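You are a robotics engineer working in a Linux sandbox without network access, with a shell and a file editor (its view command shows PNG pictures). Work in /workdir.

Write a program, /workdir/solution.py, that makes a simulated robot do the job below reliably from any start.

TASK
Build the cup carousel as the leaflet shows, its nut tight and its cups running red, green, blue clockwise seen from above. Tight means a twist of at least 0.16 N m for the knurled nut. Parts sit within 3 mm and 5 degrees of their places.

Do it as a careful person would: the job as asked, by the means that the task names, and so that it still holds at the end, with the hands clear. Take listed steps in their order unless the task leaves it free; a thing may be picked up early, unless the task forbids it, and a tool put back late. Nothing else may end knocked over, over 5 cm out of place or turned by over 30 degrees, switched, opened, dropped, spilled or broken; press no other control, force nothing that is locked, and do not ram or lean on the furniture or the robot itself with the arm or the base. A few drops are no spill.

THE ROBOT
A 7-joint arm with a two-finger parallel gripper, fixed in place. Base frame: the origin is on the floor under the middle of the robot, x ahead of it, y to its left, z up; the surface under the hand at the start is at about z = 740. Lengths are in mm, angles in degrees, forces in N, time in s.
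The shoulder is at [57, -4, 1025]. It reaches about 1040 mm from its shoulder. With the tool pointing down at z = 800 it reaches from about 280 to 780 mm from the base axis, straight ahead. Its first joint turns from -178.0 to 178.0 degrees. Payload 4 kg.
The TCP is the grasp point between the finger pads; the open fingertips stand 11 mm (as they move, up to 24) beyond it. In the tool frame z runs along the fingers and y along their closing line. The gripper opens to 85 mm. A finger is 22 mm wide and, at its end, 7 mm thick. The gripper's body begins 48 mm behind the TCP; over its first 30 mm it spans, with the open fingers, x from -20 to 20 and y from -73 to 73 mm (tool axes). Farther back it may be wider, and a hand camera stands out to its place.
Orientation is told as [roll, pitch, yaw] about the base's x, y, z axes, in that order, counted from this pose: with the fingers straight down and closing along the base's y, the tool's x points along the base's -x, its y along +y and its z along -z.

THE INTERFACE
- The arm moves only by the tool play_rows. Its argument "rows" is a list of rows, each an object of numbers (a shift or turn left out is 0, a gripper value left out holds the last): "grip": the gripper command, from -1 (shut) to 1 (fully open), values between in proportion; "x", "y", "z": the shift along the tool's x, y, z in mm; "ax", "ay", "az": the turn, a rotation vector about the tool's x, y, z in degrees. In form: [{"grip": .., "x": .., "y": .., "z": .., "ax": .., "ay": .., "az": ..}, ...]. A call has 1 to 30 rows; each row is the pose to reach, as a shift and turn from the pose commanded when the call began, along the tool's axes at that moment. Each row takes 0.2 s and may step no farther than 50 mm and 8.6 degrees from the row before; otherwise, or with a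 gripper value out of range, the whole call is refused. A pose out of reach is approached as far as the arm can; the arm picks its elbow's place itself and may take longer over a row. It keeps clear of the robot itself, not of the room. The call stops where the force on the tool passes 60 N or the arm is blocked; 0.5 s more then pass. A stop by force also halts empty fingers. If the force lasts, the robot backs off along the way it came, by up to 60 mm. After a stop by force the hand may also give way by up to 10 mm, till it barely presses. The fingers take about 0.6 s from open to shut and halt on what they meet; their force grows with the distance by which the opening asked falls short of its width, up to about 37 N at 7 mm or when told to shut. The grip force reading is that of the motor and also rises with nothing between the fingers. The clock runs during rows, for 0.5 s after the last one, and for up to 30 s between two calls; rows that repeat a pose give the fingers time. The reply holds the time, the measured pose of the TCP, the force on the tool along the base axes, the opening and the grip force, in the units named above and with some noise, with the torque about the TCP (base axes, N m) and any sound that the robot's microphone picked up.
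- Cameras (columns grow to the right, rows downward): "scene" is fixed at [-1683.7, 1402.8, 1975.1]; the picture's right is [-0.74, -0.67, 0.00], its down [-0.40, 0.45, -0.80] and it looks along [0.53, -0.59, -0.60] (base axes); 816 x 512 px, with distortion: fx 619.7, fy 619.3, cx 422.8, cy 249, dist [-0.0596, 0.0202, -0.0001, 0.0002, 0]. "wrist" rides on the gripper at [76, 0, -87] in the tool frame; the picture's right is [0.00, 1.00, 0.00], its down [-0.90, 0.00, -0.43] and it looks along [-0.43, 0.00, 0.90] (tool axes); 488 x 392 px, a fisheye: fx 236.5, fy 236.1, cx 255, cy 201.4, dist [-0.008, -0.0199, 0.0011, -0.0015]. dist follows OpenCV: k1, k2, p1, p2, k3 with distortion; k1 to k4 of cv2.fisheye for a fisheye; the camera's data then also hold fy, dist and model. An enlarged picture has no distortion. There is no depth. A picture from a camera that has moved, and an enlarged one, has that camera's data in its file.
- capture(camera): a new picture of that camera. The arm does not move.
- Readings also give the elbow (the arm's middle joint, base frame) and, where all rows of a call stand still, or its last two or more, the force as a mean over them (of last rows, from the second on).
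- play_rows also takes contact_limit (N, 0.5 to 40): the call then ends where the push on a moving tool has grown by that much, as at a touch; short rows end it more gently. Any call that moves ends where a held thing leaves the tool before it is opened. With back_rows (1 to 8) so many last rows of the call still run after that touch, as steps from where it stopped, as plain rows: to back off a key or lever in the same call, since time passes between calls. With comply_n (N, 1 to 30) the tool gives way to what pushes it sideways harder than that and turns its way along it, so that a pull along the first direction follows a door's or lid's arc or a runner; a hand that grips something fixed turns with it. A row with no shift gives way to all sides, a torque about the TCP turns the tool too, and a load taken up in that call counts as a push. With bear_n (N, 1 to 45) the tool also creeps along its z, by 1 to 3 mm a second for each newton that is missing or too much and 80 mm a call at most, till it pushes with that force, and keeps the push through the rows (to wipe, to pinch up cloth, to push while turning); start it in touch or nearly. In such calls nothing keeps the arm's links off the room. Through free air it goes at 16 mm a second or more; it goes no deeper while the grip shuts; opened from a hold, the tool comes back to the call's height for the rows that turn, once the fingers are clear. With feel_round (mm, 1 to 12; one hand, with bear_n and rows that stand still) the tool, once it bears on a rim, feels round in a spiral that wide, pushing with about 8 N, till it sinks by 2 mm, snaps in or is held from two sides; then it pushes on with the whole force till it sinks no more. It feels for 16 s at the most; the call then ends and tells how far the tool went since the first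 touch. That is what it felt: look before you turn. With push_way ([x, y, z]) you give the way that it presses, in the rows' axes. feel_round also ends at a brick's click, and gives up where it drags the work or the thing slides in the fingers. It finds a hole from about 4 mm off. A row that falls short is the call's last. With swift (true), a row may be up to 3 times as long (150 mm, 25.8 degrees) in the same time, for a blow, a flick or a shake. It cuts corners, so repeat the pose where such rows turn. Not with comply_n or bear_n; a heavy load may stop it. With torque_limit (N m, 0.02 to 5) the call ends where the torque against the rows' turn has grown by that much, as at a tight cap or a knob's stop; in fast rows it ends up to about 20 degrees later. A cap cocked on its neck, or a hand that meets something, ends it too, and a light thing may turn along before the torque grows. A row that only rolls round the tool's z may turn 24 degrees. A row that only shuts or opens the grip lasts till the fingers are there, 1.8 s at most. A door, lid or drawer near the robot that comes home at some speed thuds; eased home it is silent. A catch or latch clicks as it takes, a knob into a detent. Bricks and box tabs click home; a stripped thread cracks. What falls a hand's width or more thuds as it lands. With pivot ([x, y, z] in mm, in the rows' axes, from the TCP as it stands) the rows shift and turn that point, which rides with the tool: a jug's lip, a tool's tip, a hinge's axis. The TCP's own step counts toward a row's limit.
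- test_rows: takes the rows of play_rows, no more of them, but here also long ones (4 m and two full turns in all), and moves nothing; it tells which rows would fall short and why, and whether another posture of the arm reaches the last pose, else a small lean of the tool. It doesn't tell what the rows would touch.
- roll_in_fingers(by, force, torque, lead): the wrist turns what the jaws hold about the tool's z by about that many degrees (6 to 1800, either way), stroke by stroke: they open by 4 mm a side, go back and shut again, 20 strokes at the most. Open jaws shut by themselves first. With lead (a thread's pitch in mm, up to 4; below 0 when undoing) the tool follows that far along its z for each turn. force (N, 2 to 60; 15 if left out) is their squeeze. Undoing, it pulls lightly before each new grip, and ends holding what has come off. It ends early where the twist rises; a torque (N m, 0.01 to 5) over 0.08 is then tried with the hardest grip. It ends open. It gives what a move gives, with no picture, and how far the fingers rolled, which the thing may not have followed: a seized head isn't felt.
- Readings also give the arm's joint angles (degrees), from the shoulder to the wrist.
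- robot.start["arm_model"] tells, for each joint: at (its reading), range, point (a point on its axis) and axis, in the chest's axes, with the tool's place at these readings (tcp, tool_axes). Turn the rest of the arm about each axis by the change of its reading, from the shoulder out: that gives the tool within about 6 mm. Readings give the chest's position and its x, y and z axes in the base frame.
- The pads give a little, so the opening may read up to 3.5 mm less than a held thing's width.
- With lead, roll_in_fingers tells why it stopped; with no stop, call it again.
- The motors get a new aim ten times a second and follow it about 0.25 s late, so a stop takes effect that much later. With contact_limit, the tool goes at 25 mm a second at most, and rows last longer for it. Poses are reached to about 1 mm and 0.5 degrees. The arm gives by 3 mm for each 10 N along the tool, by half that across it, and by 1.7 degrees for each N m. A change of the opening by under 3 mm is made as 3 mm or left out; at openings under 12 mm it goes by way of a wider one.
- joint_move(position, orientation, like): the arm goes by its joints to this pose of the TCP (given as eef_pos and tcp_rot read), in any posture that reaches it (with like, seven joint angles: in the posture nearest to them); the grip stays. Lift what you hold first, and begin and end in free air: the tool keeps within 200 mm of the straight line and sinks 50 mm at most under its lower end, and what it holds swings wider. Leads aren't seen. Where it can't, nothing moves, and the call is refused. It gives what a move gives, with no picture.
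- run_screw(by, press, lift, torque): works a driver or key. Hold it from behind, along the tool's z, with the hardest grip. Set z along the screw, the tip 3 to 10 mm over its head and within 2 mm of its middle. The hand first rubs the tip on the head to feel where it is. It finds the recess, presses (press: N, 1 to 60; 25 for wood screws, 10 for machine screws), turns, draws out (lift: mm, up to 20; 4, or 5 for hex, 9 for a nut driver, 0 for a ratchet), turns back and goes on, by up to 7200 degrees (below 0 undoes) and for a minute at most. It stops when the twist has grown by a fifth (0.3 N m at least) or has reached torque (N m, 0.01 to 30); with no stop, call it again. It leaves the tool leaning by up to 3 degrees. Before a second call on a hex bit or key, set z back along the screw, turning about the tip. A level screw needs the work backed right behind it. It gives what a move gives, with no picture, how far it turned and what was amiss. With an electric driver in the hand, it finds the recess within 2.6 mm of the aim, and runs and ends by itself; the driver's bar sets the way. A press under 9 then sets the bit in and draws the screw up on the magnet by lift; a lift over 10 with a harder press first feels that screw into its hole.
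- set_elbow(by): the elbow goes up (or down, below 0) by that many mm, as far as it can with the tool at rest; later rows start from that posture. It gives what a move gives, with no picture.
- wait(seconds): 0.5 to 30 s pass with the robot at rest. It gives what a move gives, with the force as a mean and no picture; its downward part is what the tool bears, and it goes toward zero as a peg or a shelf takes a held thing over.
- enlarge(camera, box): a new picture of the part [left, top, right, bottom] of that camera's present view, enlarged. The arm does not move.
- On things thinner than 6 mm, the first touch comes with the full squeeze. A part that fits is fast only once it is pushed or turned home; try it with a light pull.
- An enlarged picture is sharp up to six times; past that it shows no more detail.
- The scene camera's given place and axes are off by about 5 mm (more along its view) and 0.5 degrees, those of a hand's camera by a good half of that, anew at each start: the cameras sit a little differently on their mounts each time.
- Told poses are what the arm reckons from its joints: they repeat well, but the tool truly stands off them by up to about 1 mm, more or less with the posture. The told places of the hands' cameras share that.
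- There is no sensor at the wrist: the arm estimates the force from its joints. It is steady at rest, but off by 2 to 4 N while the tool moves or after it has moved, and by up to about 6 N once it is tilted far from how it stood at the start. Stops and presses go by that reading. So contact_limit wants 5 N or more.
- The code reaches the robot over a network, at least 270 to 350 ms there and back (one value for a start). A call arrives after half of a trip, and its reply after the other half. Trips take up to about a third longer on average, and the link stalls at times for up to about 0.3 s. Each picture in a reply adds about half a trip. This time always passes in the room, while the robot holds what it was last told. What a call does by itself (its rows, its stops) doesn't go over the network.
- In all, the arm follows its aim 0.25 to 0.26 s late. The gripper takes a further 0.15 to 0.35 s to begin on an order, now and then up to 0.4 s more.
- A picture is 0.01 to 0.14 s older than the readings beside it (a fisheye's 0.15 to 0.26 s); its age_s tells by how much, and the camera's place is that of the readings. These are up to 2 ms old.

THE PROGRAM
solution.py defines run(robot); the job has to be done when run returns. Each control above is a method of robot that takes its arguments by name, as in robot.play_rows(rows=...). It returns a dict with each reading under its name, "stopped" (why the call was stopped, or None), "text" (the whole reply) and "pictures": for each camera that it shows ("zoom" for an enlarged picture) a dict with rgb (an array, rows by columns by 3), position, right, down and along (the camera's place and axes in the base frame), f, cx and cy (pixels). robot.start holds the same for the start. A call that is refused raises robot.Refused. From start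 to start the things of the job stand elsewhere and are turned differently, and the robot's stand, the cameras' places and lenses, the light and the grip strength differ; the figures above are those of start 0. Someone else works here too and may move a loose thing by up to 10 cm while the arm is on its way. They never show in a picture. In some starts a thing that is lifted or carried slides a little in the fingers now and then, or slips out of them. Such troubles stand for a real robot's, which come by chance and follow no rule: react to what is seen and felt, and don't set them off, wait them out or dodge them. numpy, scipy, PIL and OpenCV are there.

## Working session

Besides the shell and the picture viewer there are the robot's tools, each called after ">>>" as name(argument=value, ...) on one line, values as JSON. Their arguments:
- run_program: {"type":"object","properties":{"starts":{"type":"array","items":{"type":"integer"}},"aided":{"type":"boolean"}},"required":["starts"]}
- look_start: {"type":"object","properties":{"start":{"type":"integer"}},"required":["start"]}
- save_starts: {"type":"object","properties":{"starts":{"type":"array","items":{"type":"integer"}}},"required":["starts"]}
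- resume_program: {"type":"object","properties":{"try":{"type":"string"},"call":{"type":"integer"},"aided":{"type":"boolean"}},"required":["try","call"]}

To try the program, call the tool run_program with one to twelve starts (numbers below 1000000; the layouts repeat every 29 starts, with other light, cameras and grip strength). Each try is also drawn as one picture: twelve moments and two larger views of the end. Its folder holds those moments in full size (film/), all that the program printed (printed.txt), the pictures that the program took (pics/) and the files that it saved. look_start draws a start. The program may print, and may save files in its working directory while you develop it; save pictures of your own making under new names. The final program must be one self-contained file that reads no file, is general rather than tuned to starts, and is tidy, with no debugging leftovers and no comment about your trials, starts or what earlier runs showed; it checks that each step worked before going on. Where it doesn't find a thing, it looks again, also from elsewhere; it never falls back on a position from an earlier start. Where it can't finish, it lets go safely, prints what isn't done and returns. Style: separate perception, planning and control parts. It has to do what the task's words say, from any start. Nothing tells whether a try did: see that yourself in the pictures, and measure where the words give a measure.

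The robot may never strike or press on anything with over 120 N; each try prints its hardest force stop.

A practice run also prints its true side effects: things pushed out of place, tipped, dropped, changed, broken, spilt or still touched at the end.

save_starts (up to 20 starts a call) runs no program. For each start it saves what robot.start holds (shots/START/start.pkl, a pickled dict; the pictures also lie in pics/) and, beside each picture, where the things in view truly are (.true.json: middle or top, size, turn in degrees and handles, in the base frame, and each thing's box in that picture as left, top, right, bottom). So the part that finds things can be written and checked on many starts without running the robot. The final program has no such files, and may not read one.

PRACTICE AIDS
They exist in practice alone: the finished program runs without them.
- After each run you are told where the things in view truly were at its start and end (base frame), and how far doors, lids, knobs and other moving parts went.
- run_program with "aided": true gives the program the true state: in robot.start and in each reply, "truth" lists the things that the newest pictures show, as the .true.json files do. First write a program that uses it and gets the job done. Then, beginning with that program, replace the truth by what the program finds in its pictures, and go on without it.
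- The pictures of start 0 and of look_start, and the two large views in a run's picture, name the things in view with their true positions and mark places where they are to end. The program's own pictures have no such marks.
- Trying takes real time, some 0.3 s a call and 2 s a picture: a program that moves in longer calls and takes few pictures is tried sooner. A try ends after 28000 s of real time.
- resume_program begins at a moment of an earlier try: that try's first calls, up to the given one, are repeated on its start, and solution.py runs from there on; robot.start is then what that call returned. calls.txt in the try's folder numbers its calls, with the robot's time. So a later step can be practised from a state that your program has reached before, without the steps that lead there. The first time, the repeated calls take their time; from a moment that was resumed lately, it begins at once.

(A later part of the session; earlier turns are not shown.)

```bash
cd /workdir && cat src/3_planning.py
```

```text
# ======================================================================================
# Planning
# ======================================================================================

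TRAVEL_HEIGHT = 115.0   # fingertips above the table when the empty hand travels
CLEAR_HEIGHT = 335.0    # and when it has to clear the leaflet as well
LOOK_BACK = 95.0        # how far behind a grip the hand stands to look
TILTS = (0, 8, 15, 22, 30, 38, 45, 52, 60)      # of grips with which a part can be stood up
ODD_TILTS = (75, 90, -90, -105, -120, -128)     # and of those with which it can only be laid down


def hand_rotation(heading, tilt):
    """The camera's side of the hand faces `heading`, and the fingers lean that way by `tilt`."""
    return turn((heading + 180) * UP) @ turn([0, tilt, 0]) @ FINGERS_DOWN


def heading_of(rotation):
    return bearing(rotation[:, 1]) + 90


def excess(value, limit):
    return max(0.0, value - limit)


class Reach:
    """What the arm can do with its elbow up."""

    def __init__(self, start):
        model = start["arm_model"]
        joints = np.array(model["point"])
        self.shoulder = start["chest position"] + np.r_[joints[0, :2], joints[1, 2]]
        self.upper_arm = np.linalg.norm(joints[3] - joints[1])
        self.forearm = np.linalg.norm(joints[5] - joints[3])
        self.hand = np.linalg.norm(model["tcp"] - joints[5])
        self.span = self.upper_arm + self.forearm

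    def azimuth(self, point):
        return bearing(point - self.shoulder)

    def wrist(self, tool):
        return tool.p - self.hand * tool.axis - self.shoulder

    def joints(self, tool):
        """Rough joint angles, with the elbow straight above the line from shoulder to wrist."""
        wrist = self.wrist(tool)
        a, b, c = self.upper_arm, self.forearm, min(np.linalg.norm(wrist), self.span - 0.1)
        rise = np.arctan2(wrist[2], np.hypot(*wrist[:2]))
        upper = rise + np.arccos(np.clip((a * a + c * c - b * b) / (2 * a * c), -1, 1))
        fore = rise - np.arccos(np.clip((b * b + c * c - a * a) / (2 * b * c), -1, 1))
        out = level(bearing(wrist))
        side, along = np.cross(UP, out), np.cos(fore) * out + np.sin(fore) * UP
        hinge = np.cross(along, tool.axis)
        roll = np.arctan2(np.cross(side, hinge) @ along, side @ hinge)
        spin = np.arctan2(np.cross(hinge, -tool.R[:, 1]) @ tool.axis, hinge @ -tool.R[:, 1])
        bend = np.arccos(np.clip(along @ tool.axis, -1, 1))
        return np.r_[bearing(wrist), np.degrees([np.pi / 2 - upper, 0, upper - fore, -roll, bend, -spin])]

    def strain(self, tool):
        """0 for an easy pose; it grows toward the joints' limits and the straight wrist."""
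        stretch = np.linalg.norm(self.wrist(tool))
        *_, roll, bend, spin = self.joints(tool)
        return (0.3 * excess(stretch, self.span - 25) + 10 * excess(stretch, self.span - 11)
                + excess(280, stretch) + 0.4 * excess(25, bend) + excess(bend, 108)
                + 0.2 * excess(abs(roll), 75) + excess(abs(spin), 145))

    def within(self, tool):
        """The pose, drawn toward the shoulder if it is beyond easy reach."""
        wrist = self.wrist(tool)
        furthest = np.sqrt((self.span - 14) ** 2 - wrist[2] ** 2)
        return tool.shifted(-excess(np.hypot(*wrist[:2]), furthest) * level(bearing(wrist)))

    def blend(self, a, b, share):
        """A pose between two others; the hand turns the way that its last joint allows."""
        headings = [self.azimuth(t.p) + wrap(heading_of(t.R) - self.azimuth(t.p)) for t in (a, b)]
        rests = [turn(-heading * UP) @ t.R for heading, t in zip(headings, (a, b))]
        rest = turn(share * turn_vector(rests[1] @ rests[0].T)) @ rests[0]
        heading = headings[0] + share * (headings[1] - headings[0])
        return Pose(a.p + share * (b.p - a.p), turn(heading * UP) @ rest)


def solids_of(part, pose):
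    """Upright cylinders that enclose the part, as rows of x, y, radius and the height of the top."""
    sine, solids = np.sin(np.radians(pose.lean)), []
    for radius, height in part.solids:
        middle = pose.apply([0, 0, height / 2])
        top = middle[2] + abs(pose.axis[2]) * height / 2 + sine * radius
        solids.append((middle[0], middle[1], np.hypot(radius, sine * height / 2), top))
    return solids


def overlaps(points, obstacles, margin):
    """How deep each point lies in each obstacle, from the side and from above."""
    obstacles = np.reshape(obstacles, (-1, 4))
    sideways = obstacles[:, 2] + margin - apart(points[..., None, :], obstacles[:, :2])
    return sideways, obstacles[:, 3] + margin - points[..., None, 2]


def intrusion(points, obstacles, margin):
    return float(np.minimum(*overlaps(points, obstacles, margin)).max(initial=0))


def lift_needed(points, obstacles, margin):
    sideways, above = overlaps(points, obstacles, margin)
    return float(np.where(sideways > 0, above, 0).max(initial=0))


def grip_on(part, place, heading, tilt):
    """The tool pose for a grip about the part's axis, the fingers closing across their lean.

    With a tilt of -90 or less, the hand comes from the part's other end.
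    """
    place, tilt = (turned_over(part, place), tilt + 180) if tilt <= -90 else (place, tilt)
    sine, cosine = np.sin(np.radians(tilt)), np.cos(np.radians(tilt))
    pinch = np.array([-np.clip(20 * sine, -6, 6), 0, tip_reach(part.grip_width) - 4])
    height = part.grip_low + 4 * cosine + (FINGER_HALF_WIDTH - abs(pinch[0])) * abs(sine)
    rotation = turn_onto(UP, place.axis) @ hand_rotation(heading, tilt)
    return Pose(place.p + (BALL.radius if part is BALL else height) * place.axis - rotation @ pinch, rotation)


def easiest_heading(reach, part, place, tilt, obstacles):
    """(cost, heading) of the best way to hold the part at this place with this tilt."""
    azimuth, hand = reach.azimuth(place.p), hand_points(part.grip_width + 14)

    def cost(offset):
        tool = grip_on(part, place, azimuth + offset, tilt)
        points = tool.apply(hand)
        # The leaflet stands behind the parts and leans back.
        overhang = ((points - place.p) @ level(azimuth) - 0.5 * (points[:, 2] - TABLE_Z)).max()
        return (reach.strain(tool) + reach.strain(tool.shifted(50 * UP - 10 * level(azimuth)))
                + 4 * intrusion(points, obstacles, 6) + 0.5 * intrusion(points, obstacles, 14)
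                + 10 * excess(TABLE_Z + 2, points[:, 2].min())
                + 0.2 * excess(overhang, 20) + 0.02 * abs(offset)), azimuth + offset

    return min(map(cost, range(-135, 136, 15)))


def plan_grip(reach, part, place, obstacles, goal=None, tilts=TILTS):
    """(cost, heading, tilt) of a grip that also serves for setting the part down at `goal`."""
    options = []
    for tilt in tilts:
        cost, heading = easiest_heading(reach, part, place, tilt, obstacles)
        if goal is not None:
            cost += easiest_heading(reach, part, Pose(goal), tilt, [])[0]
        cost += (0.3 if part is BALL else 0.1) * abs(tilt) + (0 if tilt in TILTS else 25)
        options.append((cost, heading, tilt))
    return min(options)


def room_for_fingers(foot, obstacles):
    """A small shift of the grip on a ball, away from whatever the ball has rolled against."""
    beside = [solid for solid in obstacles if solid[3] > foot[2] + BALL.grip_low]
    shifts = [np.zeros(3), *(4 * level(np.arange(0.0, 360, 15)))]
    return min(shifts, key=lambda shift: max(0.0, overlaps(foot + shift, beside, 16)[0].max(initial=0)))


def tool_for(held, foot, rotation):
    """The tool pose, near this rotation, that has the held part upright with its foot there."""
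    rotation = turn_onto(rotation @ held.axis, UP) @ rotation
    return Pose(foot - rotation @ held.p, rotation)


def raised(reach, tool, height=TRAVEL_HEIGHT):
    """The pose lifted until all of the hand is this high above the table."""
    lowest = tool.apply(hand_points(0))[:, 2].min()
    return reach.within(tool.shifted(excess(TABLE_Z + height, lowest) * UP))


def relaxed(reach, tool, spin):
    """The pose high above the table with the fingers straight down and the last joint half unwound."""
    rotation = turn(-spin / 2 * UP) @ turn_onto(tool.axis, -UP) @ tool.R
    return raised(reach, Pose(tool.p, rotation), CLEAR_HEIGHT)


def overview(reach, azimuth, distance=390, tilt=30):
    """A high pose from which the camera sees a wide stretch of the table."""
    spot = np.r_[reach.shoulder[:2], TABLE_Z + CLEAR_HEIGHT + 25] + distance * level(azimuth)
    return Pose(spot, hand_rotation(azimuth, tilt))


def plan_look(reach, target, distance, offset=0):
    """A pose from which the camera looks down on the target, leaning only as far as need be."""
    def option(tilt):
        rotation = hand_rotation(reach.azimuth(target) + offset, tilt)
        wanted = Pose(target - distance * rotation[:, 2], rotation)
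        pose = reach.within(wanted)
        return reach.strain(pose) + 0.3 * apart(pose.p, wanted.p) + 0.2 * tilt, tilt, pose

    return min(option(tilt) for tilt in (TILTS if offset == 0 else (0,)))[2]


def plan_look_into(reach, middle, axis):
    """A pose from which the camera looks slantwise at one end of a cup that lies on its side."""
    azimuth = reach.azimuth(middle)
    far_end = level(azimuth + wrap(bearing(axis) - azimuth, 180))
    from_near = Pose(middle - 150 * far_end + 125 * UP, hand_rotation(azimuth, 38))
    from_far = Pose(middle + 150 * far_end - 75 * level(azimuth) + 125 * UP, hand_rotation(azimuth, 0))
    return reach.within(from_near if reach.strain(from_near) < reach.strain(from_far) + 10 else from_far)


def plan_search(reach, start, table):
    """Spots of the table to look round for something that has rolled away, the nearest first."""
    spots = level_grid(np.r_[start[:2], TABLE_Z], 390, 130).reshape(-1, 3)
    open_table = table.covers(spots[:, None] + 110 * level(np.arange(0.0, 360, 20))).mean(1) > 0.5
    spots = spots[(apart(spots, start) < 1) | (open_table & (apart(spots, reach.shoulder) < reach.span + 20))]
    return spots[np.argsort(apart(spots, start), kind="stable")]


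def plan_travel(reach, start, end):
    """Way of the empty hand: up, across above everything on the table, and down."""
    if apart(start.p, end.p) < 12 and np.linalg.norm(turn_vector(start.R.T @ end.R)) < 20:
        return [end]
    first, last = raised(reach, start), raised(reach, end)
    return [reach.within(reach.blend(first, last, share)) for share in np.linspace(0, 1, 25)] + [end]


def carry_height(part):
    """Room under a carried part: enough for it to sag in the fingers, too little for a bad fall."""
    return 8.0 if part is BALL else 20.0 if part in CUPS else 14.0


def plan_carry(reach, start, end, part, held, obstacles, table):
    """Way of the hand with a part: low over bare table, and over other things only if need be."""
    clearance = carry_height(part)
    rim = part.radius * level(np.arange(0.0, 360, 15))
    load = np.vstack([rim, 0.7 * rim[::2], 0.35 * rim[::4], np.zeros((1, 3))])
    hand = hand_points(part.grip_width)
    shares = np.linspace(0, 1, 31)
    straight = [reach.blend(start, end, share) for share in shares]
    feet = np.array([tool.apply(held.p) for tool in straight])
    across = level(bearing(feet[-1] - feet[0]) + 90)

    def route(bulge, peak):
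        aside = bulge * np.interp(shares, [0, peak, 1], [0, 1, 0])[:, None] * across
        tools = [tool.shifted(shift - (foot[2] - TABLE_Z) * UP) for tool, shift, foot in zip(straight, aside, feet)]
        under = np.array([tool.apply(held.p) + load for tool in tools])
        heights = np.array([lift_needed(np.vstack([tool.apply(hand), points]), obstacles, 7)
                            for tool, points in zip(tools, under)])
        unknown = ~table.covers(under).all(1)
        stretches = np.array([np.linalg.norm(reach.wrist(tool)) for tool in tools])
        too_far = np.maximum(stretches - (reach.span - 14), 0) + np.maximum(280 - stretches, 0)
        steps = np.r_[0, apart(under[1:, -1], under[:-1, -1])]
        cost = steps @ (1 + heights / 8 + 30 * unknown + 20 * too_far)
        return float(cost), tools, np.maximum(heights + clearance - 8, np.where(unknown, 20, clearance))

    detours = [(0, 0.5)] + [(bulge, peak) for bulge in (-120, -80, -40, 40, 80, 120) for peak in (0.3, 0.7)]
    _, tools, heights = min((route(*detour) for detour in detours), key=lambda item: item[0])
    heights[0] = max(heights[0], feet[0, 2] - TABLE_Z + 6)
    heights[-1] = max(heights[-1], feet[-1, 2] - TABLE_Z)
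    heights = np.max([heights, np.r_[heights[1:], 0], np.r_[0, heights[:-1]]], axis=0)
    step = max(apart(feet[0], feet[-1]) / len(shares), 1.0)
    ramps = heights - 1.5 * step * np.abs(np.arange(len(shares))[:, None] - np.arange(len(shares)))
    return [tool.shifted(height * UP) for tool, height in zip(tools, ramps.max(1))] + [end]


def plan_swing(reach, start, end, height):
    """Way of the hand with a part that it turns as it goes: up to this height, across and down."""
    first, last = (tool.shifted((height - tool.p[2]) * UP) for tool in (start, end))
    return [reach.within(reach.blend(first, last, share)) for share in np.linspace(0, 1, 25)] + [end]


def plan_lying(reach, part, held, tilt, spot, obstacles):
    """The tool pose that has the held part on its side at `spot`, ready for a grip that stands it up."""
    def option(offset):
        rotation = hand_rotation(reach.azimuth(spot) + offset, tilt - 90 * np.sign(tilt))
        tool = Pose(spot + part.radius * UP - rotation @ held.apply(part.height / 2 * UP), rotation)
        next_grip = plan_grip(reach, part, tool @ held, obstacles, None, TILTS[-1:])[0]
        crowding = intrusion(tool.apply(hand_points(FULLY_OPEN)), obstacles, 8)
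        return reach.strain(tool) + 4 * crowding + next_grip, offset, tool

    return min(map(option, (-120, -105, -90, -75, -60, 60, 75, 90, 105, 120)))[2]


def plan_parking(reach, part, foot, obstacles, table):
    """A bare spot on the table near `foot`, if possible within reach from straight above."""
    spots = level_grid(np.r_[foot[:2], TABLE_Z], 420, 10).reshape(-1, 3)
    rim = level(np.arange(0.0, 360, 30))
    clearance = -overlaps(spots, obstacles, part.radius)[0].max(1)
    free = (clearance > 4) & table.covers(spots) & table.covers(spots[:, None] + (part.radius + 4) * rim).all(1)
    if not free.any():
        raise GiveUp("there is no free spot to set the %s down" % part.name)
    near_edge = ~table.covers(spots[:, None] + (part.radius + 25) * rim)
    distance = apart(spots, reach.shoulder)
    cost = (apart(spots, foot) + 15 * np.maximum(30 - clearance, 0) + 40 * near_edge.sum(1)
            + 5 * np.maximum(distance - (reach.span - 50), 0) + 5 * np.maximum(420 - distance, 0))
    return spots[free][cost[free].argmin()]


def plan_drag(reach, foot, obstacles, table):
    """A shift over bare table that brings the base's stud within easy reach from above, or None."""
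    azimuth = reach.azimuth(foot)

    def strain(spot):
        return reach.strain(grip_on(NUT, Pose(spot + STUD_TOP * UP), azimuth, 0))

    def cost(shift):
        spot, way = foot + shift, foot + np.linspace(0, 1, 8)[:, None] * shift
        crowding = (overlaps(way[1:], obstacles, BASE.radius + 4)[0].max(initial=0)
                    + overlaps(spot, obstacles, TURNTABLE.radius + 3)[0].max(initial=0))
        off_table = ~table.covers(spot + 0.8 * BASE.radius * level(np.arange(0.0, 360, 30)))
        # The base lags a little behind the hand that draws it.
        return (strain(spot - 8 * unit(shift)) + 20 * crowding + 30 * off_table.sum()
                + 0.05 * np.linalg.norm(shift))

    if strain(foot) < 5:
        return None
    best = min((length * level(azimuth + offset) for length in range(20, 151, 10)
                for offset in range(110, 251, 10)), key=cost)
    return best if cost(best) < strain(foot) else None


def plan_pockets(reach, pockets, contents):
    """The pockets for red, green and blue. The list runs counter-clockwise, so they count down."""
    def merit(red):
        right = sum(contents[red - turn] is cup for turn, cup in enumerate(CUPS))
        return right, apart(pockets[red], reach.shoulder)

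    red = max(range(3), key=merit)
    return [(red - turn) % 3 for turn in range(3)]
```

```bash
cd /workdir && cat src/2_perception.py
```

```text
# ======================================================================================
# Perception
# ======================================================================================

CUE_CONTRAST = {"dark": 0.22, "light": 0.08, "yellow": 0.10, "red": 0.12, "green": 0.08,
                "blue": 0.10, "grey": 0.04}


def camera_pose(picture):
    u, _, vt = np.linalg.svd(np.c_[picture["right"], picture["down"], picture["along"]])
    return Pose(picture["position"], u @ vt)


class WristCamera:
    """The lens, the camera's told place on the hand, and what has been learnt about it."""

    def __init__(self, picture, tool):
        self.lens = picture
        self.on_tool = tool.inverse() @ camera_pose(picture)
        self.correction = np.zeros(6)
        self.white = np.ones(3, np.float32)

    def box_around(self, tool, points):
        """The box in the fisheye picture that holds these points."""
        q = (tool @ self.on_tool).inverse().apply(points)
        off_axis = np.hypot(q[:, 0], q[:, 1]) + 1e-9
        angle = np.minimum(np.arctan2(off_axis, q[:, 2]), np.radians(50))
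        angle = angle * (1 + sum(k * angle ** (2 * i + 2) for i, k in enumerate(self.lens["dist"])))
        pixels = q[:, :2] * (self.lens["f"] * angle / off_axis)[:, None]
        pixels += self.lens["cx"], self.lens["cy"]
        size = np.array(self.lens["rgb"].shape[1::-1])
        low = np.clip(pixels.min(0) - 2, 0, size - 40)
        high = np.clip(pixels.max(0) + 2, low + 40, size)
        trim = np.maximum(high - low - 1.15 * self.lens["f"], 0) / 2
        low, high = low + trim, high - trim
        return [int(v) for v in (*low, *high)]


class View:
    """An enlarged (and so undistorted) wrist picture with its geometry."""

    def __init__(self, picture, camera, gap):
        self.picture, self.camera, self.gap = picture, camera, gap
        self.rgb = cv2.GaussianBlur(picture["rgb"].astype(np.float32), (0, 0), 0.6)
        self.told = camera_pose(picture)
        self.tool = self.told @ camera.on_tool.inverse()
        self.covers, self.smooth_regions = [], None
        self.correct(camera.correction)
        slope = np.linalg.norm(self.rgb[1:-1, 2:] - self.rgb[1:-1, :-2], axis=2) / 2
        self.grain = max(0.3, float(np.median(slope)))

    def correct(self, correction):
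        self.eye = self.told @ Pose(correction[:3], turn(correction[3:]))
        return self

    def project(self, points):
        q = (points - self.eye.p) @ self.eye.R
        middle = self.picture["cx"], self.picture["cy"]
        return q[..., :2] * (self.picture["f"] / np.maximum(q[..., 2:], 1.0)) + middle

    @property
    def middle(self):
        """The point on the table in the middle of the picture."""
        offset = np.array(self.rgb.shape[1::-1]) / 2 - [self.picture["cx"], self.picture["cy"]]
        ray = self.eye.R @ np.r_[offset, self.picture["f"]]
        return self.eye.p + ray * (TABLE_Z - self.eye.p[2]) / ray[2]

    def mm_per_pixel(self, points):
        return (points - self.eye.p) @ self.eye.axis / self.picture["f"]

    def read(self, image, pixels):
        flat = pixels.reshape(-1, 2).astype(np.float32)
        flat = np.pad(flat, ((0, 1024 - len(flat) % 1024), (0, 0))).reshape(-1, 1024, 2)
        values = cv2.remap(image, flat, None, cv2.INTER_LINEAR, borderMode=cv2.BORDER_REPLICATE)
        values = values.reshape(-1, *image.shape[2:])[:pixels.size // 2]
        return values.reshape(*pixels.shape[:-1], *image.shape[2:])

    def sample(self, image, points):
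        return self.read(image, self.project(points))

    def cover(self, part, pose):
        """Notes a part that hides what lies behind it, as a stack of discs."""
        self.covers += [(pose.shifted(height * pose.axis), part.radius + 2)
                        for height in np.arange(0, part.far_edge + 1, 8)]

    def sees(self, points):
        """Which points are in the picture and hidden by neither the hand nor a cover."""
        pixels = self.project(points)
        seen = ((pixels > 2) & (pixels < np.array(self.rgb.shape[1::-1]) - 3)).all(-1)
        into_tool = self.tool.inverse()
        eye = into_tool.apply(self.eye.p)
        ray = into_tool.apply(points) - eye
        for x in (13.0, -13.0):
            share = (x - eye[0]) / np.minimum(ray[..., 0], -1e-6)
            y, z = eye[1] + share * ray[..., 1], eye[2] + share * ray[..., 2]
            seen &= ~((share < 1) & in_hand_outline(np.abs(y), z, self.gap))
        for pose, radius in self.covers:
            ray = points - self.eye.p
            share = (pose.p - self.eye.p) @ pose.axis / (ray @ pose.axis)
            crossing = self.eye.p + share[..., None] * ray
            seen &= (share > 1) | (np.linalg.norm(crossing - pose.p, axis=-1) > radius)
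        return seen

    def cue(self, name):
        """A picture in which things of this look are bright and the table is not."""
        r, g, b = np.moveaxis(self.rgb / self.camera.white, -1, 0)
        total = r + g + b + 30
        cues = {"light": lambda: np.log(total), "dark": lambda: -np.log(total),
                "red": lambda: (r - g - 2 * np.abs(g - b)) / total,
                "green": lambda: (g - np.maximum(r, b)) / total,
                "blue": lambda: (b - np.maximum(r, g)) / total,
                "yellow": lambda: (np.minimum(r, g) - b) / total,
                "wood": lambda: np.minimum(r - g, g - b) / total,
                "grey": lambda: (np.minimum(np.minimum(r, g), b) - np.maximum(np.maximum(r, g), b)) / total}
        return cues[name]().astype(np.float32)


def level_grid(middle, half, step):
    ticks = np.arange(-half, half + step / 2, step)
    x, y = np.meshgrid(ticks, ticks)
    return np.stack([x, y, np.zeros_like(x)], -1) + middle


def outline_scores(view, cue, part, feet, margin):
    """For an upright part at each of these places: how much of its outline shows, 0 to 1."""
    out = level(np.arange(0.0, 360, 10))
    rim = feet[:, None] + part.radius * out
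    faces_camera = ((view.eye.p - rim) * out).sum(-1) > 0
    rim[..., 2] += np.where(faces_camera, part.near_edge, part.far_edge)
    step = view.sample(cue, rim - margin * out) - view.sample(cue, rim + margin * out)
    seen = view.sees(rim + margin * out)
    votes = np.clip(step / CUE_CONTRAST[part.cue], -0.5, 1) * seen
    return votes.sum(1) / np.maximum(seen.sum(1), 0.6 * len(out))


def has_colour_of(view, part, foot):
    """Tells parts of like outline apart by the colour of their top."""
    points = foot + 0.87 * part.radius * level(np.arange(0.0, 360, 15)) + part.far_edge * UP
    if part.cue in ("dark", "light", "grey"):
        return np.median(view.sample(view.cue("grey"), points)) > -0.11
    return np.median(view.sample(view.cue(part.cue), points)) > CUE_CONTRAST[part.cue] * 1.2


def search(view, part, middle, half, least=None):
    """Places near `middle`, at its height, where the part may stand: [(score, foot)], best first."""
    cue, step = view.cue(part.cue), np.clip(part.radius / 12, 2.0, 4.5)
    least = least or (0.75 if part.cue in ("dark", "light", "grey") else 0.5)
    feet = level_grid(middle, half, step).reshape(-1, 3)
    feet = feet[view.sees(feet + part.far_edge * UP + 0.6 * part.radius * view.tool.R[:, 0])]
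    out = level(np.arange(0.0, 360, 60))
    tops = feet + part.far_edge * UP
    inner = view.sample(cue, tops[:, None] + 0.87 * part.radius * out)
    outer = view.sample(cue, tops[:, None] + (1.15 * part.radius + 4) * out)
    feet = feet[(inner - outer > 0.4 * CUE_CONTRAST[part.cue]).sum(1) >= 3]
    found = []
    scores = outline_scores(view, cue, part, feet, step) if len(feet) else np.zeros(0)
    while len(feet) and scores.max() > least - 0.1 and len(found) < 12:
        best = feet[scores.argmax()]
        near = level_grid(best, 1.5 * step, step / 4).reshape(-1, 3)
        margin = max(1.2, part.radius / 35, 1.3 * view.mm_per_pixel(best))
        fine = outline_scores(view, cue, part, near, margin) + outline_scores(view, cue, part, near, step)
        foot = near[fine > fine.max() - 0.03].mean(0)
        if fine.max() / 2 > least and has_colour_of(view, part, foot):
            found.append((fine.max() / 2, foot))
        keep = apart(feet, best) > part.radius
        feet, scores = feet[keep], scores[keep]
    return sorted(found, key=lambda item: -item[0])


def shows_wood(view, points):
    return ((view.sample(view.cue("wood"), points) > 0.05) & (view.sample(view.cue("yellow"), points) < 0.2)
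            & view.sees(points))


def search_rest(view, part, middle, half):
    """Places where a wooden board of the ball rest's size lies: [(score, foot)]."""
    grid = level_grid(middle + part.far_edge * UP, half, 2.0)
    wood = cv2.morphologyEx(shows_wood(view, grid).astype(np.uint8), cv2.MORPH_OPEN, np.ones((3, 3)))
    found = []
    for contour in cv2.findContours(wood, cv2.RETR_EXTERNAL, cv2.CHAIN_APPROX_SIMPLE)[0]:
        (u, v), sides, _ = cv2.minAreaRect(contour)
        short, long = 2 * min(sides), 2 * max(sides)
        if 75 < short < 108 and 115 < long < 152:
            fill = 4 * cv2.contourArea(cv2.convexHull(contour)) / (short * long)
            if fill > 0.85:
                score = fill - abs(long - 130) / 200
                found.append((score, grid[0, 0] + [2 * u, 2 * v, -part.far_edge]))
    return sorted(found, key=lambda item: -item[0])


def ring_points(rings):
    """Points on the rings and the rings' directions there."""
    points, tangents = [], []
    for ring in rings:
        angles = np.linspace(0, 360, int(np.clip(2.5 * ring.radius, 36, 120)), endpoint=False)
        points.append(ring.radius * level(angles) + [ring.x, ring.y, ring.z])
        tangents.append(level(angles + 90))
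    return np.vstack(points), np.vstack(tangents)


class EdgeMatch:
    """The picture's edges that lie within `width` of a model's rings."""

    def __init__(self, view, rings, pose, width):
        points, tangents = ring_points(rings)
        seen = view.sees(pose.apply(points))
        self.view, self.points = view, points[seen]
        world = pose.apply(self.points)
        pixels = view.project(world)
        along = view.project(world + 0.1 * tangents[seen] @ pose.R.T) - pixels
        self.normals = along[:, ::-1] * [1, -1] / np.linalg.norm(along, axis=1)[:, None]
        self.scale = view.mm_per_pixel(world)
        self.pixels, self.strong = pixels, np.zeros(len(pixels), bool)
        if len(pixels):
            self.pixels, self.strong = self._nearest_edges(pixels, width / np.median(self.scale))

    def _nearest_edges(self, pixels, width):
        reach = max(width, 2.0)
        offsets = np.arange(-np.ceil(reach) - 2, np.ceil(reach) + 2.1, 0.5)
        profile = self.view.read(self.view.rgb, pixels[:, None] + offsets[:, None] * self.normals[:, None])
        slope = 2 * np.linalg.norm(gaussian_filter1d(profile, 1.2, axis=1, order=1, mode="nearest"), axis=2)
        before, here, after = slope[:, :-2], slope[:, 1:-1], slope[:, 2:]
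        offsets = offsets[1:-1]
        peak = (here > before) & (here >= after) & (np.abs(offsets) <= reach)
        merit = peak * np.sqrt(here) * np.exp(-0.8 * (offsets / reach) ** 2)
        at = np.arange(len(pixels)), merit.argmax(1)
        bend = np.minimum(before[at] - 2 * here[at] + after[at], -1e-6)
        shift = offsets[at[1]] + 0.25 * np.clip((before[at] - after[at]) / bend, -1, 1)
        return pixels + shift[:, None] * self.normals, peak[at] & (here[at] > 2.2 * self.view.grain)

    def misfit(self, pose):
        """Distance of each strong edge from the model at this pose, in mm."""
        miss = ((self.view.project(pose.apply(self.points)) - self.pixels) * self.normals).sum(1)
        return (miss * self.scale)[self.strong]

    def borne_out(self, pose):
        """How many of the model's visible points have an edge of the picture on them."""
        return int((np.abs(self.misfit(pose)) < np.maximum(0.35, 0.8 * self.scale[self.strong])).sum())


SLIDING = np.array([1, 1, 0, 0, 0, 0], bool)
SHIFTING = np.array([1, 1, 1, 0, 0, 0], bool)
SLIDING_TURNING = np.array([1, 1, 0, 0, 0, 1], bool)
FLOATING = np.array([1, 1, 1, 1, 1, 0], bool)


def fit(views, rings, guess, freedom=SLIDING, widths=(2.0, 1.2, 0.7), anchors=1):
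    """Moves the model until its rings lie on the pictures' edges: (pose, share of them that do).

    Each anchor is a weak pull toward the guess, for the directions that the edges leave open.
    """
    change = np.zeros(6)

    def residuals(free, matches):
        change[freedom] = free
        pose = guess.nudged(change)
        return np.concatenate([match.misfit(pose) for match in matches] + [0.04 * free] * anchors)

    for width in widths:
        matches = [EdgeMatch(view, rings, guess.nudged(change), width) for view in views]
        if sum(match.strong.sum() for match in matches) < 8:
            return guess, 0.0
        change[freedom] = least_squares(residuals, change[freedom], args=(matches,), loss="cauchy",
                                        f_scale=0.2 * width, max_nfev=15).x
    pose = guess.nudged(change)
    visible = sum(len(match.points) for match in matches)
    return pose, sum(match.borne_out(pose) for match in matches) / max(visible, 25)


def best_fit(views, rings, guesses, freedom, least, widths=(2.0, 1.2, 0.7)):
    """The best pose that a fit reaches from any of these guesses, or None if all are poor."""
    best = None
    for guess in guesses:
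        pose, quality = fit(views, rings, guess, freedom, widths)
        if quality > least:
            best, least = pose, quality
        if quality > 0.85:
            break
    return best


def socket_turn(view, part, pose):
    """The pose turned about its axis so that the model's sockets lie on those in the picture."""
    points, tangents = ring_points(part.sockets)
    across = 1.2 * np.cross(tangents, UP)
    options = [pose @ Pose(np.zeros(3), turn(angle * UP))
               for angle in np.arange(0, 360 / len(part.sockets), 1.0)]

    def contrast(option):
        step = (view.sample(view.rgb, option.apply(points + across))
                - view.sample(view.rgb, option.apply(points - across)))
        seen = view.sees(option.apply(points))
        return (np.sqrt(np.linalg.norm(step, axis=1)) * seen).sum() / max(seen.sum(), 20)

    return max(options, key=contrast)


def calibrate(views, feet):
    """The camera's mounting error that makes all these views of the base agree, and its foot."""
    state = np.r_[views[0].camera.correction, np.mean(feet, 0)[:2]]
    matches = [EdgeMatch(view, (RACE,), Pose(foot), 1.5) for view, foot in zip(views, feet)]

    def residuals(state):
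        pose = Pose([*state[6:], TABLE_Z])
        for view in views:
            view.correct(state[:6])
        mounting = np.tile(state[:6] * [0.02, 0.02, 0.02, 0.25, 0.25, 0.25], 100)
        return np.concatenate([match.misfit(pose) for match in matches] + [mounting])

    state = least_squares(residuals, state, loss="soft_l1").x
    result = least_squares(residuals, state, loss="cauchy", f_scale=0.3)
    return result.x[:6], np.r_[result.x[6:], TABLE_Z], float(np.percentile(np.abs(result.fun[:-600]), 85))


def table_colour(view, base_foot):
    points = base_foot + np.vstack([r * level(np.arange(0.0, 360, 4)) for r in (95, 105, 115)])
    colour = np.median(view.sample(view.rgb, points[view.sees(points)]), axis=0)
    return colour / colour.mean()


class TableMap:
    """Where the table has been seen: the smooth region that reaches up to the base."""
    STEP, HALF = 3.0, 750.0

    def __init__(self, views, base_foot):
        self.grid = level_grid(base_foot, self.HALF, self.STEP)
        self.known = np.abs(apart(self.grid, base_foot) - 100) < 12
        for _ in range(3):
            self.known = np.any([self.seen_in(view) for view in views], axis=0)

    def seen_in(self, view):
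        """The cells in which this view shows bare table."""
        if view.smooth_regions is None:
            image = np.log(cv2.GaussianBlur(view.sample(view.rgb, self.grid), (0, 0), 0.7) + 10)
            slope = np.hypot(*np.gradient(image, axis=(0, 1))).max(-1)
            smooth = ((slope < 0.022) & view.sees(self.grid)).astype(np.uint8)
            smooth = cv2.morphologyEx(smooth, cv2.MORPH_OPEN, np.ones((4, 4)))
            view.smooth_regions = cv2.connectedComponents(smooth, connectivity=4)[1]
        labels = view.smooth_regions
        sizes = np.bincount(labels.ravel())
        overlap = np.bincount(labels[self.known], minlength=len(sizes))
        overlap[0] = 0
        is_table = (overlap > 150) & ((overlap == overlap.max()) | (overlap > 0.7 * sizes))
        return is_table[labels]

    def add(self, foot, radius):
        self.known |= apart(self.grid, foot) < radius

    def covers(self, points, mask=None):
        cells = np.rint((points[..., :2] - self.grid[0, 0, :2]) / self.STEP).astype(int)
        cells = np.clip(cells, 0, len(self.grid) - 1)
        return (self.known if mask is None else mask)[cells[..., 1], cells[..., 0]]

    def surrounds(self, view, foot, radius):
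        """Whether the view shows table round this place; there is none round a printed picture."""
        out, bare = level(np.arange(0.0, 360, 10)), self.seen_in(view)
        hits = [self.covers(foot + (radius + extra) * out, bare) for extra in (12, 22, 32)]
        return np.any(hits, axis=0).mean() > 0.35


def best_place(views, part, table=None, middle=None, half=450):
    """Where the part stands on the table according to these views, or None."""
    finder = search_rest if part is REST else search
    found = [(score, foot) for view in views
             for score, foot in finder(view, part, view.middle if middle is None else middle, half)
             if table is None or table.surrounds(view, foot, part.radius)]
    if not found:
        return None

    def support(item):
        return item[0] + 0.1 * sum(apart(item[1], other) < 10 for _, other in found)

    return max(found, key=support)[1]


def mouth_evidence(views, pose):
    """Above 0 if a cup at this pose shows a hollow at its top, below 0 if it is closed there."""
    out, top = level(np.arange(0.0, 360, 10)), CUPS[0].far_edge * UP
    rim, inside = pose.apply(top + 18.3 * out), pose.apply(top + 14.5 * out)
    steps = [(view.sample(view.cue("light"), rim) - view.sample(view.cue("light"), inside))[view.sees(rim)]
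             for view in views if unit(view.eye.p - pose.apply(top)) @ pose.axis > 0.2]
    return max((np.percentile(step, 70) - 0.25 for step in steps if len(step) > 12), default=0.0)


def with_mouth_found(views, cup, pose):
    """The cup's pose or its reverse, whichever has the mouth where the views show it."""
    return max(pose, turned_over(cup, pose), key=lambda option: mouth_evidence(views, option))


def locate(view, part, foot, half=12.0, rings=None, freedom=SLIDING):
    """The exact pose of an upright part that stands about at `foot`, or None."""
    shifts = [np.zeros(3), *(2 * level(np.arange(0.0, 360, 90)))]
    guesses = [Pose(rough + shift) for _, rough in search(view, part, foot, half, 0.4)[:2] for shift in shifts]
    pose = best_fit([view], rings or part.rings, guesses, freedom, 0.45)
    return None if pose and part in CUPS and mouth_evidence([view], pose) < 0 else pose


def locate_balls(view, middle, half):
    """The feet of the balls that lie on wood or brass, at the height of `middle`."""
    return [foot for _, foot in search(view, BALL_GLEAM, middle, half)]


def locate_seated(view, part, foot, slack=2.5):
    """The pose of a part that sits level with its foot there, or None."""
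    pose = locate(view, part, foot, 8)
    if pose is None or apart(pose.p, foot) > slack:
        return None
    free, _ = fit([view], part.rings, pose, FLOATING if part.radius > 50 else SHIFTING)
    return pose if free.lean < 3 and abs(free.p[2] - foot[2]) < 3 else None


def locate_sockets(view, part, pose):
    """The disc's pose with the model's holes or pockets on those in the picture, or None."""
    guess = socket_turn(view, part, pose)
    return best_fit([view], part.rings[:1] + part.sockets, [guess], SLIDING_TURNING, 0.3, (3.0, 1.5, 0.7))


def confirm_sockets(view, part, pose):
    """The disc's known pose, touched up from a view that hides most of it; None if it has moved."""
    pose, quality = fit([view], part.rings[:1] + part.sockets, pose, SLIDING_TURNING, anchors=600)
    return pose if quality > (0.42 if part is CAGE else 0.34) else None


def holds_ball(view, hole):
    """A ball shows sharp reflections and mirrors the brass; an empty hole shows smooth steel."""
    top, sight = hole + CAGE.far_edge * UP, view.eye.p - hole
    patch = level_grid(top + 2.5 * np.r_[sight[:2] / sight[2], 0], 7, 0.5)
    light = view.sample(view.cue("light"), patch)
    sparkle = np.abs(light - cv2.GaussianBlur(light, (0, 0), 3))[apart(patch, patch.mean((0, 1))) < 7].mean()
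    near_side = top + 8.7 * level(bearing(sight) + np.arange(-60.0, 61, 10))
    brass = np.median(view.sample(view.cue("yellow"), near_side))
    return (sparkle - 0.068) / 0.04 + (brass - 0.04) / 0.1 > 0


def locate_held(view, part, held):
    """The pose in the tool frame of a part that was gripped at `held` and may have slid, or None."""
    tips = tip_reach(part.grip_width) * UP
    for swings, drifts in (((0,), (0,)), (range(-70, 71, 10), (-10, 0, 10))):
        guesses = [(view.tool @ Pose(tips + [drift, 0, 0], turn([0, swing, 0])) @ held.shifted(-tips))
                   .shifted(-sag * UP) for swing, drift, sag in product(swings, drifts, (0, 3, 6, 10, 14))]
        pose = best_fit([view], part.rings, guesses, FLOATING, 0.65, (3.0, 1.5, 0.8, 0.5))
        if pose is not None:
            return view.tool.inverse() @ pose
    return None


def silhouette_scores(view, cue, part, middles, axes, margin):
    """For a part with its body's middle and its axis as given: how much of its outline shows."""
    radius, height = part.solids[0]
    sight = view.eye.p - middles
    across = unit(np.cross(axes, sight))[:, None]
    toward = np.cross(across, axes[:, None])
    angles = np.r_[np.arange(0.0, 360, 20), 87, 90, 93, 267, 270, 273]
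    cosine, sine = level(angles)[:, :1], level(angles)[:, 1:2]
    ends = -np.sign((axes * sight).sum(1))[:, None, None] * np.clip(12 * cosine, -1, 1) * height / 2
    points = middles[:, None] + radius * (cosine * toward + sine * across) + ends * axes[:, None]
    pixels = view.project(points)
    out = unit(pixels - view.project(middles)[:, None]) * (margin / view.mm_per_pixel(middles))[:, None, None]
    step = view.read(cue, pixels - out) - view.read(cue, pixels + out)
    seen = view.sees(points)
    votes = np.clip(step / CUE_CONTRAST[part.cue], -0.5, 1) * seen
    return votes.sum(1) / np.maximum(seen.sum(1), 0.6 * len(angles))


def locate_fallen(views, part, spot, half=160.0):
    """The pose of a part that lies in any attitude near `spot`, or None.

    Random poses are bred toward those whose outline shows in all views; the edges then decide.
    """
    random, cues = np.random.default_rng(0), [view.cue(part.cue) for view in views]
    radius, height = part.solids[0]
    middles = spot + random.uniform([-half, -half, height / 2], [half, half, 75], (30000, 3))
    axes = unit(random.normal(size=middles.shape) + (3 if radius > 50 else 0.5) * UP)
    for margin in np.geomspace(max(10, radius / 5), 1.5, 8):
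        scores = np.mean([silhouette_scores(view, cue, part, middles, axes, margin)
                          for view, cue in zip(views, cues)], axis=0)
        order = np.argsort(-scores)
        _, firsts = np.unique(np.rint(middles[order] / (margin + 2)), axis=0, return_index=True)
        best = order[np.sort(firsts)[:60]]
        fittest = [(middles[i], axes[i] * np.sign(axes[i, 2])) for i in best[:8] if scores[i] > 0.45]
        spread = margin * random.uniform(0, 0.8, (80 * len(best), 1))
        middles = np.tile(middles[best], (80, 1)) + spread * random.normal(size=(len(spread), 3))
        axes = unit(np.tile(axes[best], (80, 1)) + 1.5 * spread / radius * random.normal(size=middles.shape))
    fittest += [(middle, -axis) for middle, axis in fittest if axis[2] < 0.4]
    guesses = [Pose(middle - height / 2 * axis, turn_onto(UP, axis)) for middle, axis in fittest]
    return best_fit(views, part.rings, guesses, FLOATING, 0.35, (4.0, 2.0, 1.2, 0.7))


class BallMirror:
    """Every ball mirrors the same room, so the balls on the rest show what a stray one looks like."""

    def __init__(self, view, feet):
        rise = np.linspace(-0.3, 1, 140)[:, None]
        self.directions = np.sqrt(1 - rise ** 2) * level(137.5 * np.arange(len(rise))) + rise * UP
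        nearness = np.exp((self.directions @ self.directions.T - 1) / 0.2)
        self.detail = np.eye(len(rise)) - nearness / nearness.sum(0)
        self.room = self.mirrored(view, np.array(feet)).mean(0)

    def mirrored(self, view, feet):
        centres = feet[:, None] + BALL.radius * UP
        normals = unit(self.directions + unit(view.eye.p - centres))
        return view.sample(view.cue("light"), centres + BALL.radius * normals) @ self.detail

    def likeness(self, views, feet):
        total, count = np.zeros(len(feet)), np.zeros(len(feet))
        for view in views:
            seen = view.sees(feet + 1.5 * BALL.radius * UP)
            image = self.mirrored(view, feet[seen])
            total[seen] += 2 * (image @ self.room) / ((image * image).sum(1) + self.room @ self.room)
            count += seen
        return total / np.maximum(count, min(2, len(views)))

    def locate(self, views, middle, half, least, known=()):
        """The foot of the likeliest ball at the height of `middle`, other than the known ones, or None."""
        feet = level_grid(middle, half, 1.5).reshape(-1, 3)
        for other in known:
            feet = feet[apart(feet, other) > 1.4 * BALL.radius]
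        feet = level_grid(feet[self.likeness(views, feet).argmax()], 1.5, 0.3).reshape(-1, 3)
        scores = self.likeness(views, feet)
        return feet[scores.argmax()] if scores.max() > least else None
```

```bash
cd /workdir && cat dev/debug.py && ls dev runs | head -80 && grep -n '!!!!!' runs/028_start*/log.txt
```

```text
# ---- development layer ----
import pickle as _pk, traceback as _tb, time as _tm
_L = open("log.txt", "w")
def LOG(*a):
    print(*[np.round(x, 2).tolist() if isinstance(x, np.ndarray) else round(x, 2) if isinstance(x, float) else x for x in a], file=_L, flush=True)
def _ps(p): return "None" if p is None else "%s lean %.1f" % (np.round(p.p, 2).tolist(), p.lean)
class _Rob:
    def __init__(s, r): s.r = r; s.start = r.start; s.Refused = r.Refused; s.n = 0; s.k = 0; s.truth = None
    def __getattr__(s, name):
        def f(**k):
            import inspect
            who = "<".join(fr.function for fr in inspect.stack(0)[1:9] if fr.function not in ("call", "play", "follow", "picture", "<lambda>", "advance", "build", "run", "_run", "w", "<module>"))
            if name == "play_rows" and _INJ.get("armed") and who.startswith("move<carry") and "park" not in who and len(k["rows"]) > 9:
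                at = max(2, int(_INJ.pop("armed") * len(k["rows"]))); rows = [dict(r) for r in k["rows"][:at + 4]]
                for r_ in rows[at:]: r_["grip"] = 2 * (_B[0].arm.load_width + 9) / 85 - 1
                o = s.r.play_rows(rows=rows); s.n += 1
                LOG("#%d INJECTED drop of" % s.n, _B[0].hand.part.name, "row", at, "of", len(k["rows"]), o["eef_pos"])
                k = dict(rows=[{"grip": _B[0].arm.grip}])
            o = getattr(s.r, name)(**k); s.n += 1
            if name == "enlarge":
                s.k += 1
                pic = dict(o["pictures"]["zoom"]); pic.pop("rgb")
                _META[s.n] = dict(pic=pic, gap=_B[0].arm.gap, corr=_B[0].scout.camera.correction.copy(), white=_B[0].scout.camera.white.copy(), who=who,
                                  base=_B[0].scout.base, load=None if _B[0].hand.part is None else (_B[0].hand.part.name, _B[0].hand.held.p, _B[0].hand.held.R), truth=o.get("truth"))
                cv2.imwrite("v%03d.png" % s.n, o["pictures"]["zoom"]["rgb"][..., ::-1])
                LOG("#%d" % s.n, "PIC", k["box"], who)
            else:
                kk = {a: (b if a != "rows" else len(b) if "grip" not in b[0] else b[0]) for a, b in k.items() if a not in ("position", "orientation", "like")}
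                LOG("#%d" % s.n, o.get("clock"), name[:4], kk, o["eef_pos"], "F", o["contact_force"], "g", o["finger_gap"], o["finger_force"], "j", [round(j) for j in o["joint angles"]], (o["stopped"] or "")[:70], who)
                lines = [l for l in o["text"].split("\n") if l.split(":")[0] not in ("clock", "eef_pos", "tcp_rot", "contact_force", "ft_torque", "finger_gap", "finger_force", "joint angles", "elbow", "mean force", "chest position", "chest axes", "joints allow a turn about the tool's z of") and not l.startswith("stopped in row")]
                if lines: LOG("    TEXT", lines, o["ft_torque"])
            return o
        return f
_META, _B, _INJ = {}, [], {}
exec(_PLAN_SRC)
_carry = Handler.carry
def carry(s, *a, **k):
    import inspect
    if inspect.stack(0)[1].function != "park":
        n = _INJ[s.part.name] = _INJ.get(s.part.name, 0) + 1
        _INJ["armed"] = inject(s.part.name, n, _INJ["rng"])
    try: return _carry(s, *a, **k)
    finally: _INJ.pop("armed", None)
Handler.carry = carry
_ml = BallMirror.locate
def _mloc(s, views, middle, half, least, known=()):
    r = _ml(s, views, middle, half, least, known)
    LOG("    mirror", middle, half, r, None if r is None else float(s.likeness(views, r[None])[0])); return r
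BallMirror.locate = _mloc
def _wrap(name, show):
    f = globals()[name]
    def w(*a, **k):
        r = f(*a, **k)
        try: LOG("   ", name, show(r, *a, **k))
        except Exception as e: LOG("   ", name, "?", repr(e))
        return r
    globals()[name] = w
_wrap("fit", lambda r, v, rings, g, *a, **k: "r%.0f n%d %s d=%s q=%.2f" % (rings[0].radius, len(rings), _ps(r[0]), np.round(r[0].p - g.p, 2).tolist(), r[1]))
_wrap("calibrate", lambda r, *a: (np.round(r[0], 2).tolist(), np.round(r[1], 2).tolist(), round(r[2], 2)))
_wrap("best_place", lambda r, v, p, *a: (p.name, None if r is None else np.round(r[:2]).tolist()))
_wrap("plan_grip", lambda r, re, p, *a: (p.name, np.round(r, 1).tolist()))
_wrap("plan_carry", lambda r, re, s, e, p, held, *a: [np.round(t.apply(held.p) - [0, 0, 740]).astype(int).tolist() for t in r[::5]])
_init = Builder.__init__
def _binit(s, r): _init(s, r); _B.append(s)
Builder.__init__ = _binit
_ns = Builder.next_step
def _next(s):
    r = _ns(s); LOG("=====", s.scout.top.name, "lost", s.scout.lost and s.scout.lost.name, [c and c.name for c in s.scout.contents], s.scout.base); return r
Builder.next_step = _next
_print, _TR = print, []
def print(*a, **k):
    if "file" not in k and str(a[0]).startswith("Trying again"): LOG("!!!!!", a[0][14:]); _TR.append(a[0][14:-1])
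    else: _print(*a, **k)
_wrap("locate_held", lambda r, v, p, h: (p.name, "None" if r is None else "SLID %s turn %s" % (np.round(r.p - h.p, 1).tolist(), np.round(turn_vector(turn_onto(h.axis, r.axis)), 1).tolist())))
_wrap("locate_fallen", lambda r, v, p, spot: (p.name, np.round(spot).tolist(), _ps(r)))
_wrap("plan_drag", lambda r, *a: r)
_wrap("plan_parking", lambda r, *a: r)
_run = run
def run(robot):
    _INJ["rng"] = np.random.default_rng(int(abs(robot.start["eef_pos"][0] * 10 + robot.start["eef_pos"][1] * 1000)) + SEED)
    r = _Rob(robot); t0 = _tm.process_time()
    try: _run(r)
    except Exception: print(_tb.format_exc()[-900:])
    _pk.dump(dict(meta=_META, lens={k: v for k, v in robot.start["pictures"]["wrist"].items()}, tool=(robot.start["eef_pos"], robot.start["tcp_rot"])), open("meta.pkl", "wb"))
    print(dict(Counter(_TR)), "calls", r.n, "pics", r.k, "clock", _B[0].arm.reading["clock"], "cpu %.0f" % (_tm.process_time() - t0))
dev:
base.py
debug.py
ed.py
ev_held.py
ev_target.py
exp_jam.py
geo.py
mont.py
off.py
plan_all.py
plan_late.py
plan_none.py
plan_small.py

runs:
003_start0
004_start0
005_start0
006_start0
007_start0
008_start2
008_start8
009_start10
009_start11
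009_start12
009_start15
009_start19
009_start21
009_start25
009_start27
009_start3
009_start4
009_start7
010_start0
010_start1
011_start0
011_start1
012_start0
012_start1
013_start10
013_start11
013_start2
013_start3
013_start4
013_start5
013_start6
013_start7
013_start8
013_start9
014_start11
014_start15
014_start25
014_start27
014_start3
014_start8
015_start12
015_start25
015_start3
016_start12
016_start14
016_start25
016_start3
017_start12
017_start14
017_start25
017_start3
018_start12
018_start14
018_start20
018_start22
018_start3
018_start7
019_start1000
019_start1001
019_start1002
019_start1003
019_start1004
019_start1005
019_start1006
runs/028_start1037/log.txt:85:!!!!! the arm did not get to its place.
runs/028_start1038/log.txt:497:!!!!! a part slipped out of the fingers.
runs/028_start1038/log.txt:585:!!!!! the fingers did not close on the part.
runs/028_start1040/log.txt:76:!!!!! the arm did not get to its place.
runs/028_start1041/log.txt:412:!!!!! a part slipped out of the fingers.
runs/028_start1042/log.txt:30:!!!!! the base was not where it had been seen.
runs/028_start1043/log.txt:94:!!!!! the arm did not get to its place.
```

```bash
cd /workdir && sed -n '/^#40 /,/^#66 /p' runs/028_start1037/log.txt | cut -c1-230
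```

```text
#40 83.8 play {'rows': 3} [502.6, 455.4, 845.6] F [-1.0, 0.0, -0.4] g 29.6 28.7 j [40, 46, -10, 80, 11, 41, -8]  move<settle<set_onto<mount_disc
#41 85.2 play {'rows': 3} [502.7, 454.4, 845.8] F [-1.4, 0.1, -2.9] g 29.6 28.9 j [40, 46, -10, 80, 11, 41, -8]  move<settle<set_onto<mount_disc
#42 86.7 play {'rows': 3} [502.8, 454.6, 845.3] F [-2.3, 0.3, -1.5] g 29.6 29.2 j [40, 46, -10, 80, 11, 41, -8]  move<settle<set_onto<mount_disc
#43 91.6 play {'rows': 20, 'contact_limit': 14, 'comply_n': 2} [504.2, 455.3, 792.7] F [-2.3, -1.8, 5.6] g 29.6 28.6 j [37, 51, -13, 79, 10, 38, -4]  lower<set_onto<mount_disc
#44 93.9 play {'rows': {'grip': -0.0117647058823529}} [504.2, 455.2, 792.9] F [-1.7, 0.0, 2.2] g 42.0 0.0 j [37, 51, -13, 79, 10, 38, -4]  set_gap<release<mount_disc
#45 96.0 play {'rows': 6} [503.1, 450.1, 834.6] F [-0.9, 1.8, 2.5] g 42.0 0.0 j [36, 47, -14, 78, 10, 43, -3]  move<release<mount_disc
#46 97.8 play {'rows': 4} [506.5, 453.6, 889.8] F [-1.9, 1.1, 2.0] g 42.0 0.0 j [41, 54, -9, 51, 6, 77, -1]  move<travel<hover<inspect
#47 99.5 play {'rows': {'grip': 1.0}} [506.6, 453.4, 890.0] F [-1.9, 1.0, 2.2] g 85.3 0.1 j [41, 54, -9, 51, 6, 77, -1]  set_gap<hover<inspect
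#48 PIC [150, 66, 360, 265] look<inspect
    fit r59 n3 [502.22, 455.15, 760.0] lean 0.0 d=[-0.05, -0.24, 0.0] q=0.86
    fit r59 n3 [502.3, 455.17, 759.94] lean 0.4 d=[0.08, 0.02, -0.06] q=0.86
    fit r59 n3 [502.22, 455.15, 760.0] lean 0.0 d=[0.2, -0.23, 0.0] q=0.86
    fit r59 n7 [502.08, 455.1, 760.0] lean 0.0 d=[-0.14, -0.05, 0.0] q=0.63
===== ball cage lost None [None, None, None, None, None, None] [502.08, 455.1, 740.0]
#49 102.7 play {'rows': 8} [357.6, 385.6, 892.8] F [0.5, 0.3, 1.2] g 85.3 0.0 j [43, 34, -12, 91, 6, 56, -4]  move<travel<hover<find_spare_balls<take_ball
!!!!! the arm did not get to its place.
#50 104.2 play {'rows': 3} [357.8, 385.6, 892.6] F [0.5, 0.3, 1.2] g 85.3 0.1 j [43, 34, -12, 91, 6, 56, -4]  rise<recover
#51 106.1 play {'rows': 5} [358.2, 385.8, 944.5] F [-0.9, 0.8, 0.3] g 85.3 0.1 j [43, 30, -13, 86, 6, 64, -3]  rise<untangle<recover
#52 109.5 play {'rows': 13} [358.1, 386.5, 1099.2] F [-0.5, 0.8, -0.1] g 85.3 0.0 j [44, 25, -14, 65, 6, 91, -2]  untangle<recover
#53 112.8 join {} [298.0, 308.6, 1100.2] F [-1.7, 0.7, 2.6] g 85.3 0.1 j [52, -10, 0, 113, 0, 47, 0]  untangle<recover<_run_code
#54 116.5 play {'rows': 14} [502.8, 454.5, 910.6] F [-2.2, -0.4, 3.2] g 85.3 0.0 j [47, 51, 3, 52, -2, 77, 1]  move<travel<hover<inspect
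#55 PIC [149, 67, 359, 267] look<inspect
    fit r59 n3 [502.2, 455.38, 760.0] lean 0.0 d=[-0.07, -0.47, 0.0] q=0.86
    fit r59 n7 [502.05, 455.3, 760.0] lean 0.0 d=[-0.14, -0.07, 0.0] q=0.67
===== ball cage lost None [None, None, None, None, None, None] [502.05, 455.3, 740.0]
#56 119.6 play {'rows': 8} [355.0, 389.9, 890.4] F [-0.6, 0.9, 2.2] g 85.3 0.1 j [54, 33, 1, 92, -1, 56, 1]  move<travel<hover<find_spare_balls<take_ball
#57 PIC [119, 18, 391, 283] look<find_spare_balls<take_ball<mount_ball
    best_place ('ball rest', [355.0, 389.0])
    best_place ('nut', [429.0, 284.0])
    best_place ('blue cup', [247.0, 462.0])
#58 PIC [161, 81, 348, 259] look<find_spare_balls<take_ball<mount_ball
    best_place ('ball rest', [354.0, 388.0])
    plan_grip ('ball', [18.9, 107.8, 0.0])
#59 126.2 play {'rows': 14} [399.4, 375.2, 834.3] F [-1.2, -1.1, 2.4] g 85.3 0.1 j [40, 40, -12, 91, 10, 50, 52]  move<travel<take<take_ball<mount_ball
#60 128.0 play {'rows': {'grip': -0.19999999999999996}} [399.4, 375.2, 834.3] F [-1.2, -1.1, 2.3] g 34.5 0.1 j [40, 40, -12, 91, 10, 50, 52]  set_gap<take<take_ball<mount_ball
#61 129.8 play {'rows': 4} [399.1, 375.0, 809.3] F [-1.5, 1.2, 2.4] g 34.5 0.1 j [41, 43, -11, 92, 11, 46, 51]  move<take<take_ball<mount_ball
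#62 PIC [214, 177, 295, 258] look<look_again<take<take_ball<mount_ball
#63 131.8 play {'rows': 3} [399.2, 375.0, 809.5] F [-1.4, 1.5, 2.5] g 34.5 0.1 j [41, 43, -11, 92, 11, 46, 51]  move<take<take_ball<mount_ball
#64 134.3 play {'rows': 8, 'contact_limit': 7} [399.2, 374.7, 780.6] F [-2.5, -1.3, 4.4] g 34.5 0.0 j [41, 45, -11, 93, 11, 43, 51]  lower<take<take_ball<mount_ball
#65 136.4 play {'rows': {'grip': -1.0}} [399.2, 374.8, 780.8] F [-2.9, 0.2, 4.3] g 20.0 29.1 j [41, 45, -11, 93, 12, 43, 51]  set_gap<grasp<take<take_ball<mount_ball
    plan_carry [[400, 374, 21], [439, 366, 21], [479, 358, 8], [518, 350, 8], [558, 342, 8], [555, 397, 32], [542, 469, 33]]
#66 139.9 play {'rows': 3} [400.4, 374.8, 790.5] F [-0.7, -0.3, 1.8] g 20.0 29.2 j [41, 45, -11, 93, 11, 44, 51]  move<carry<carry<mount_ball
```

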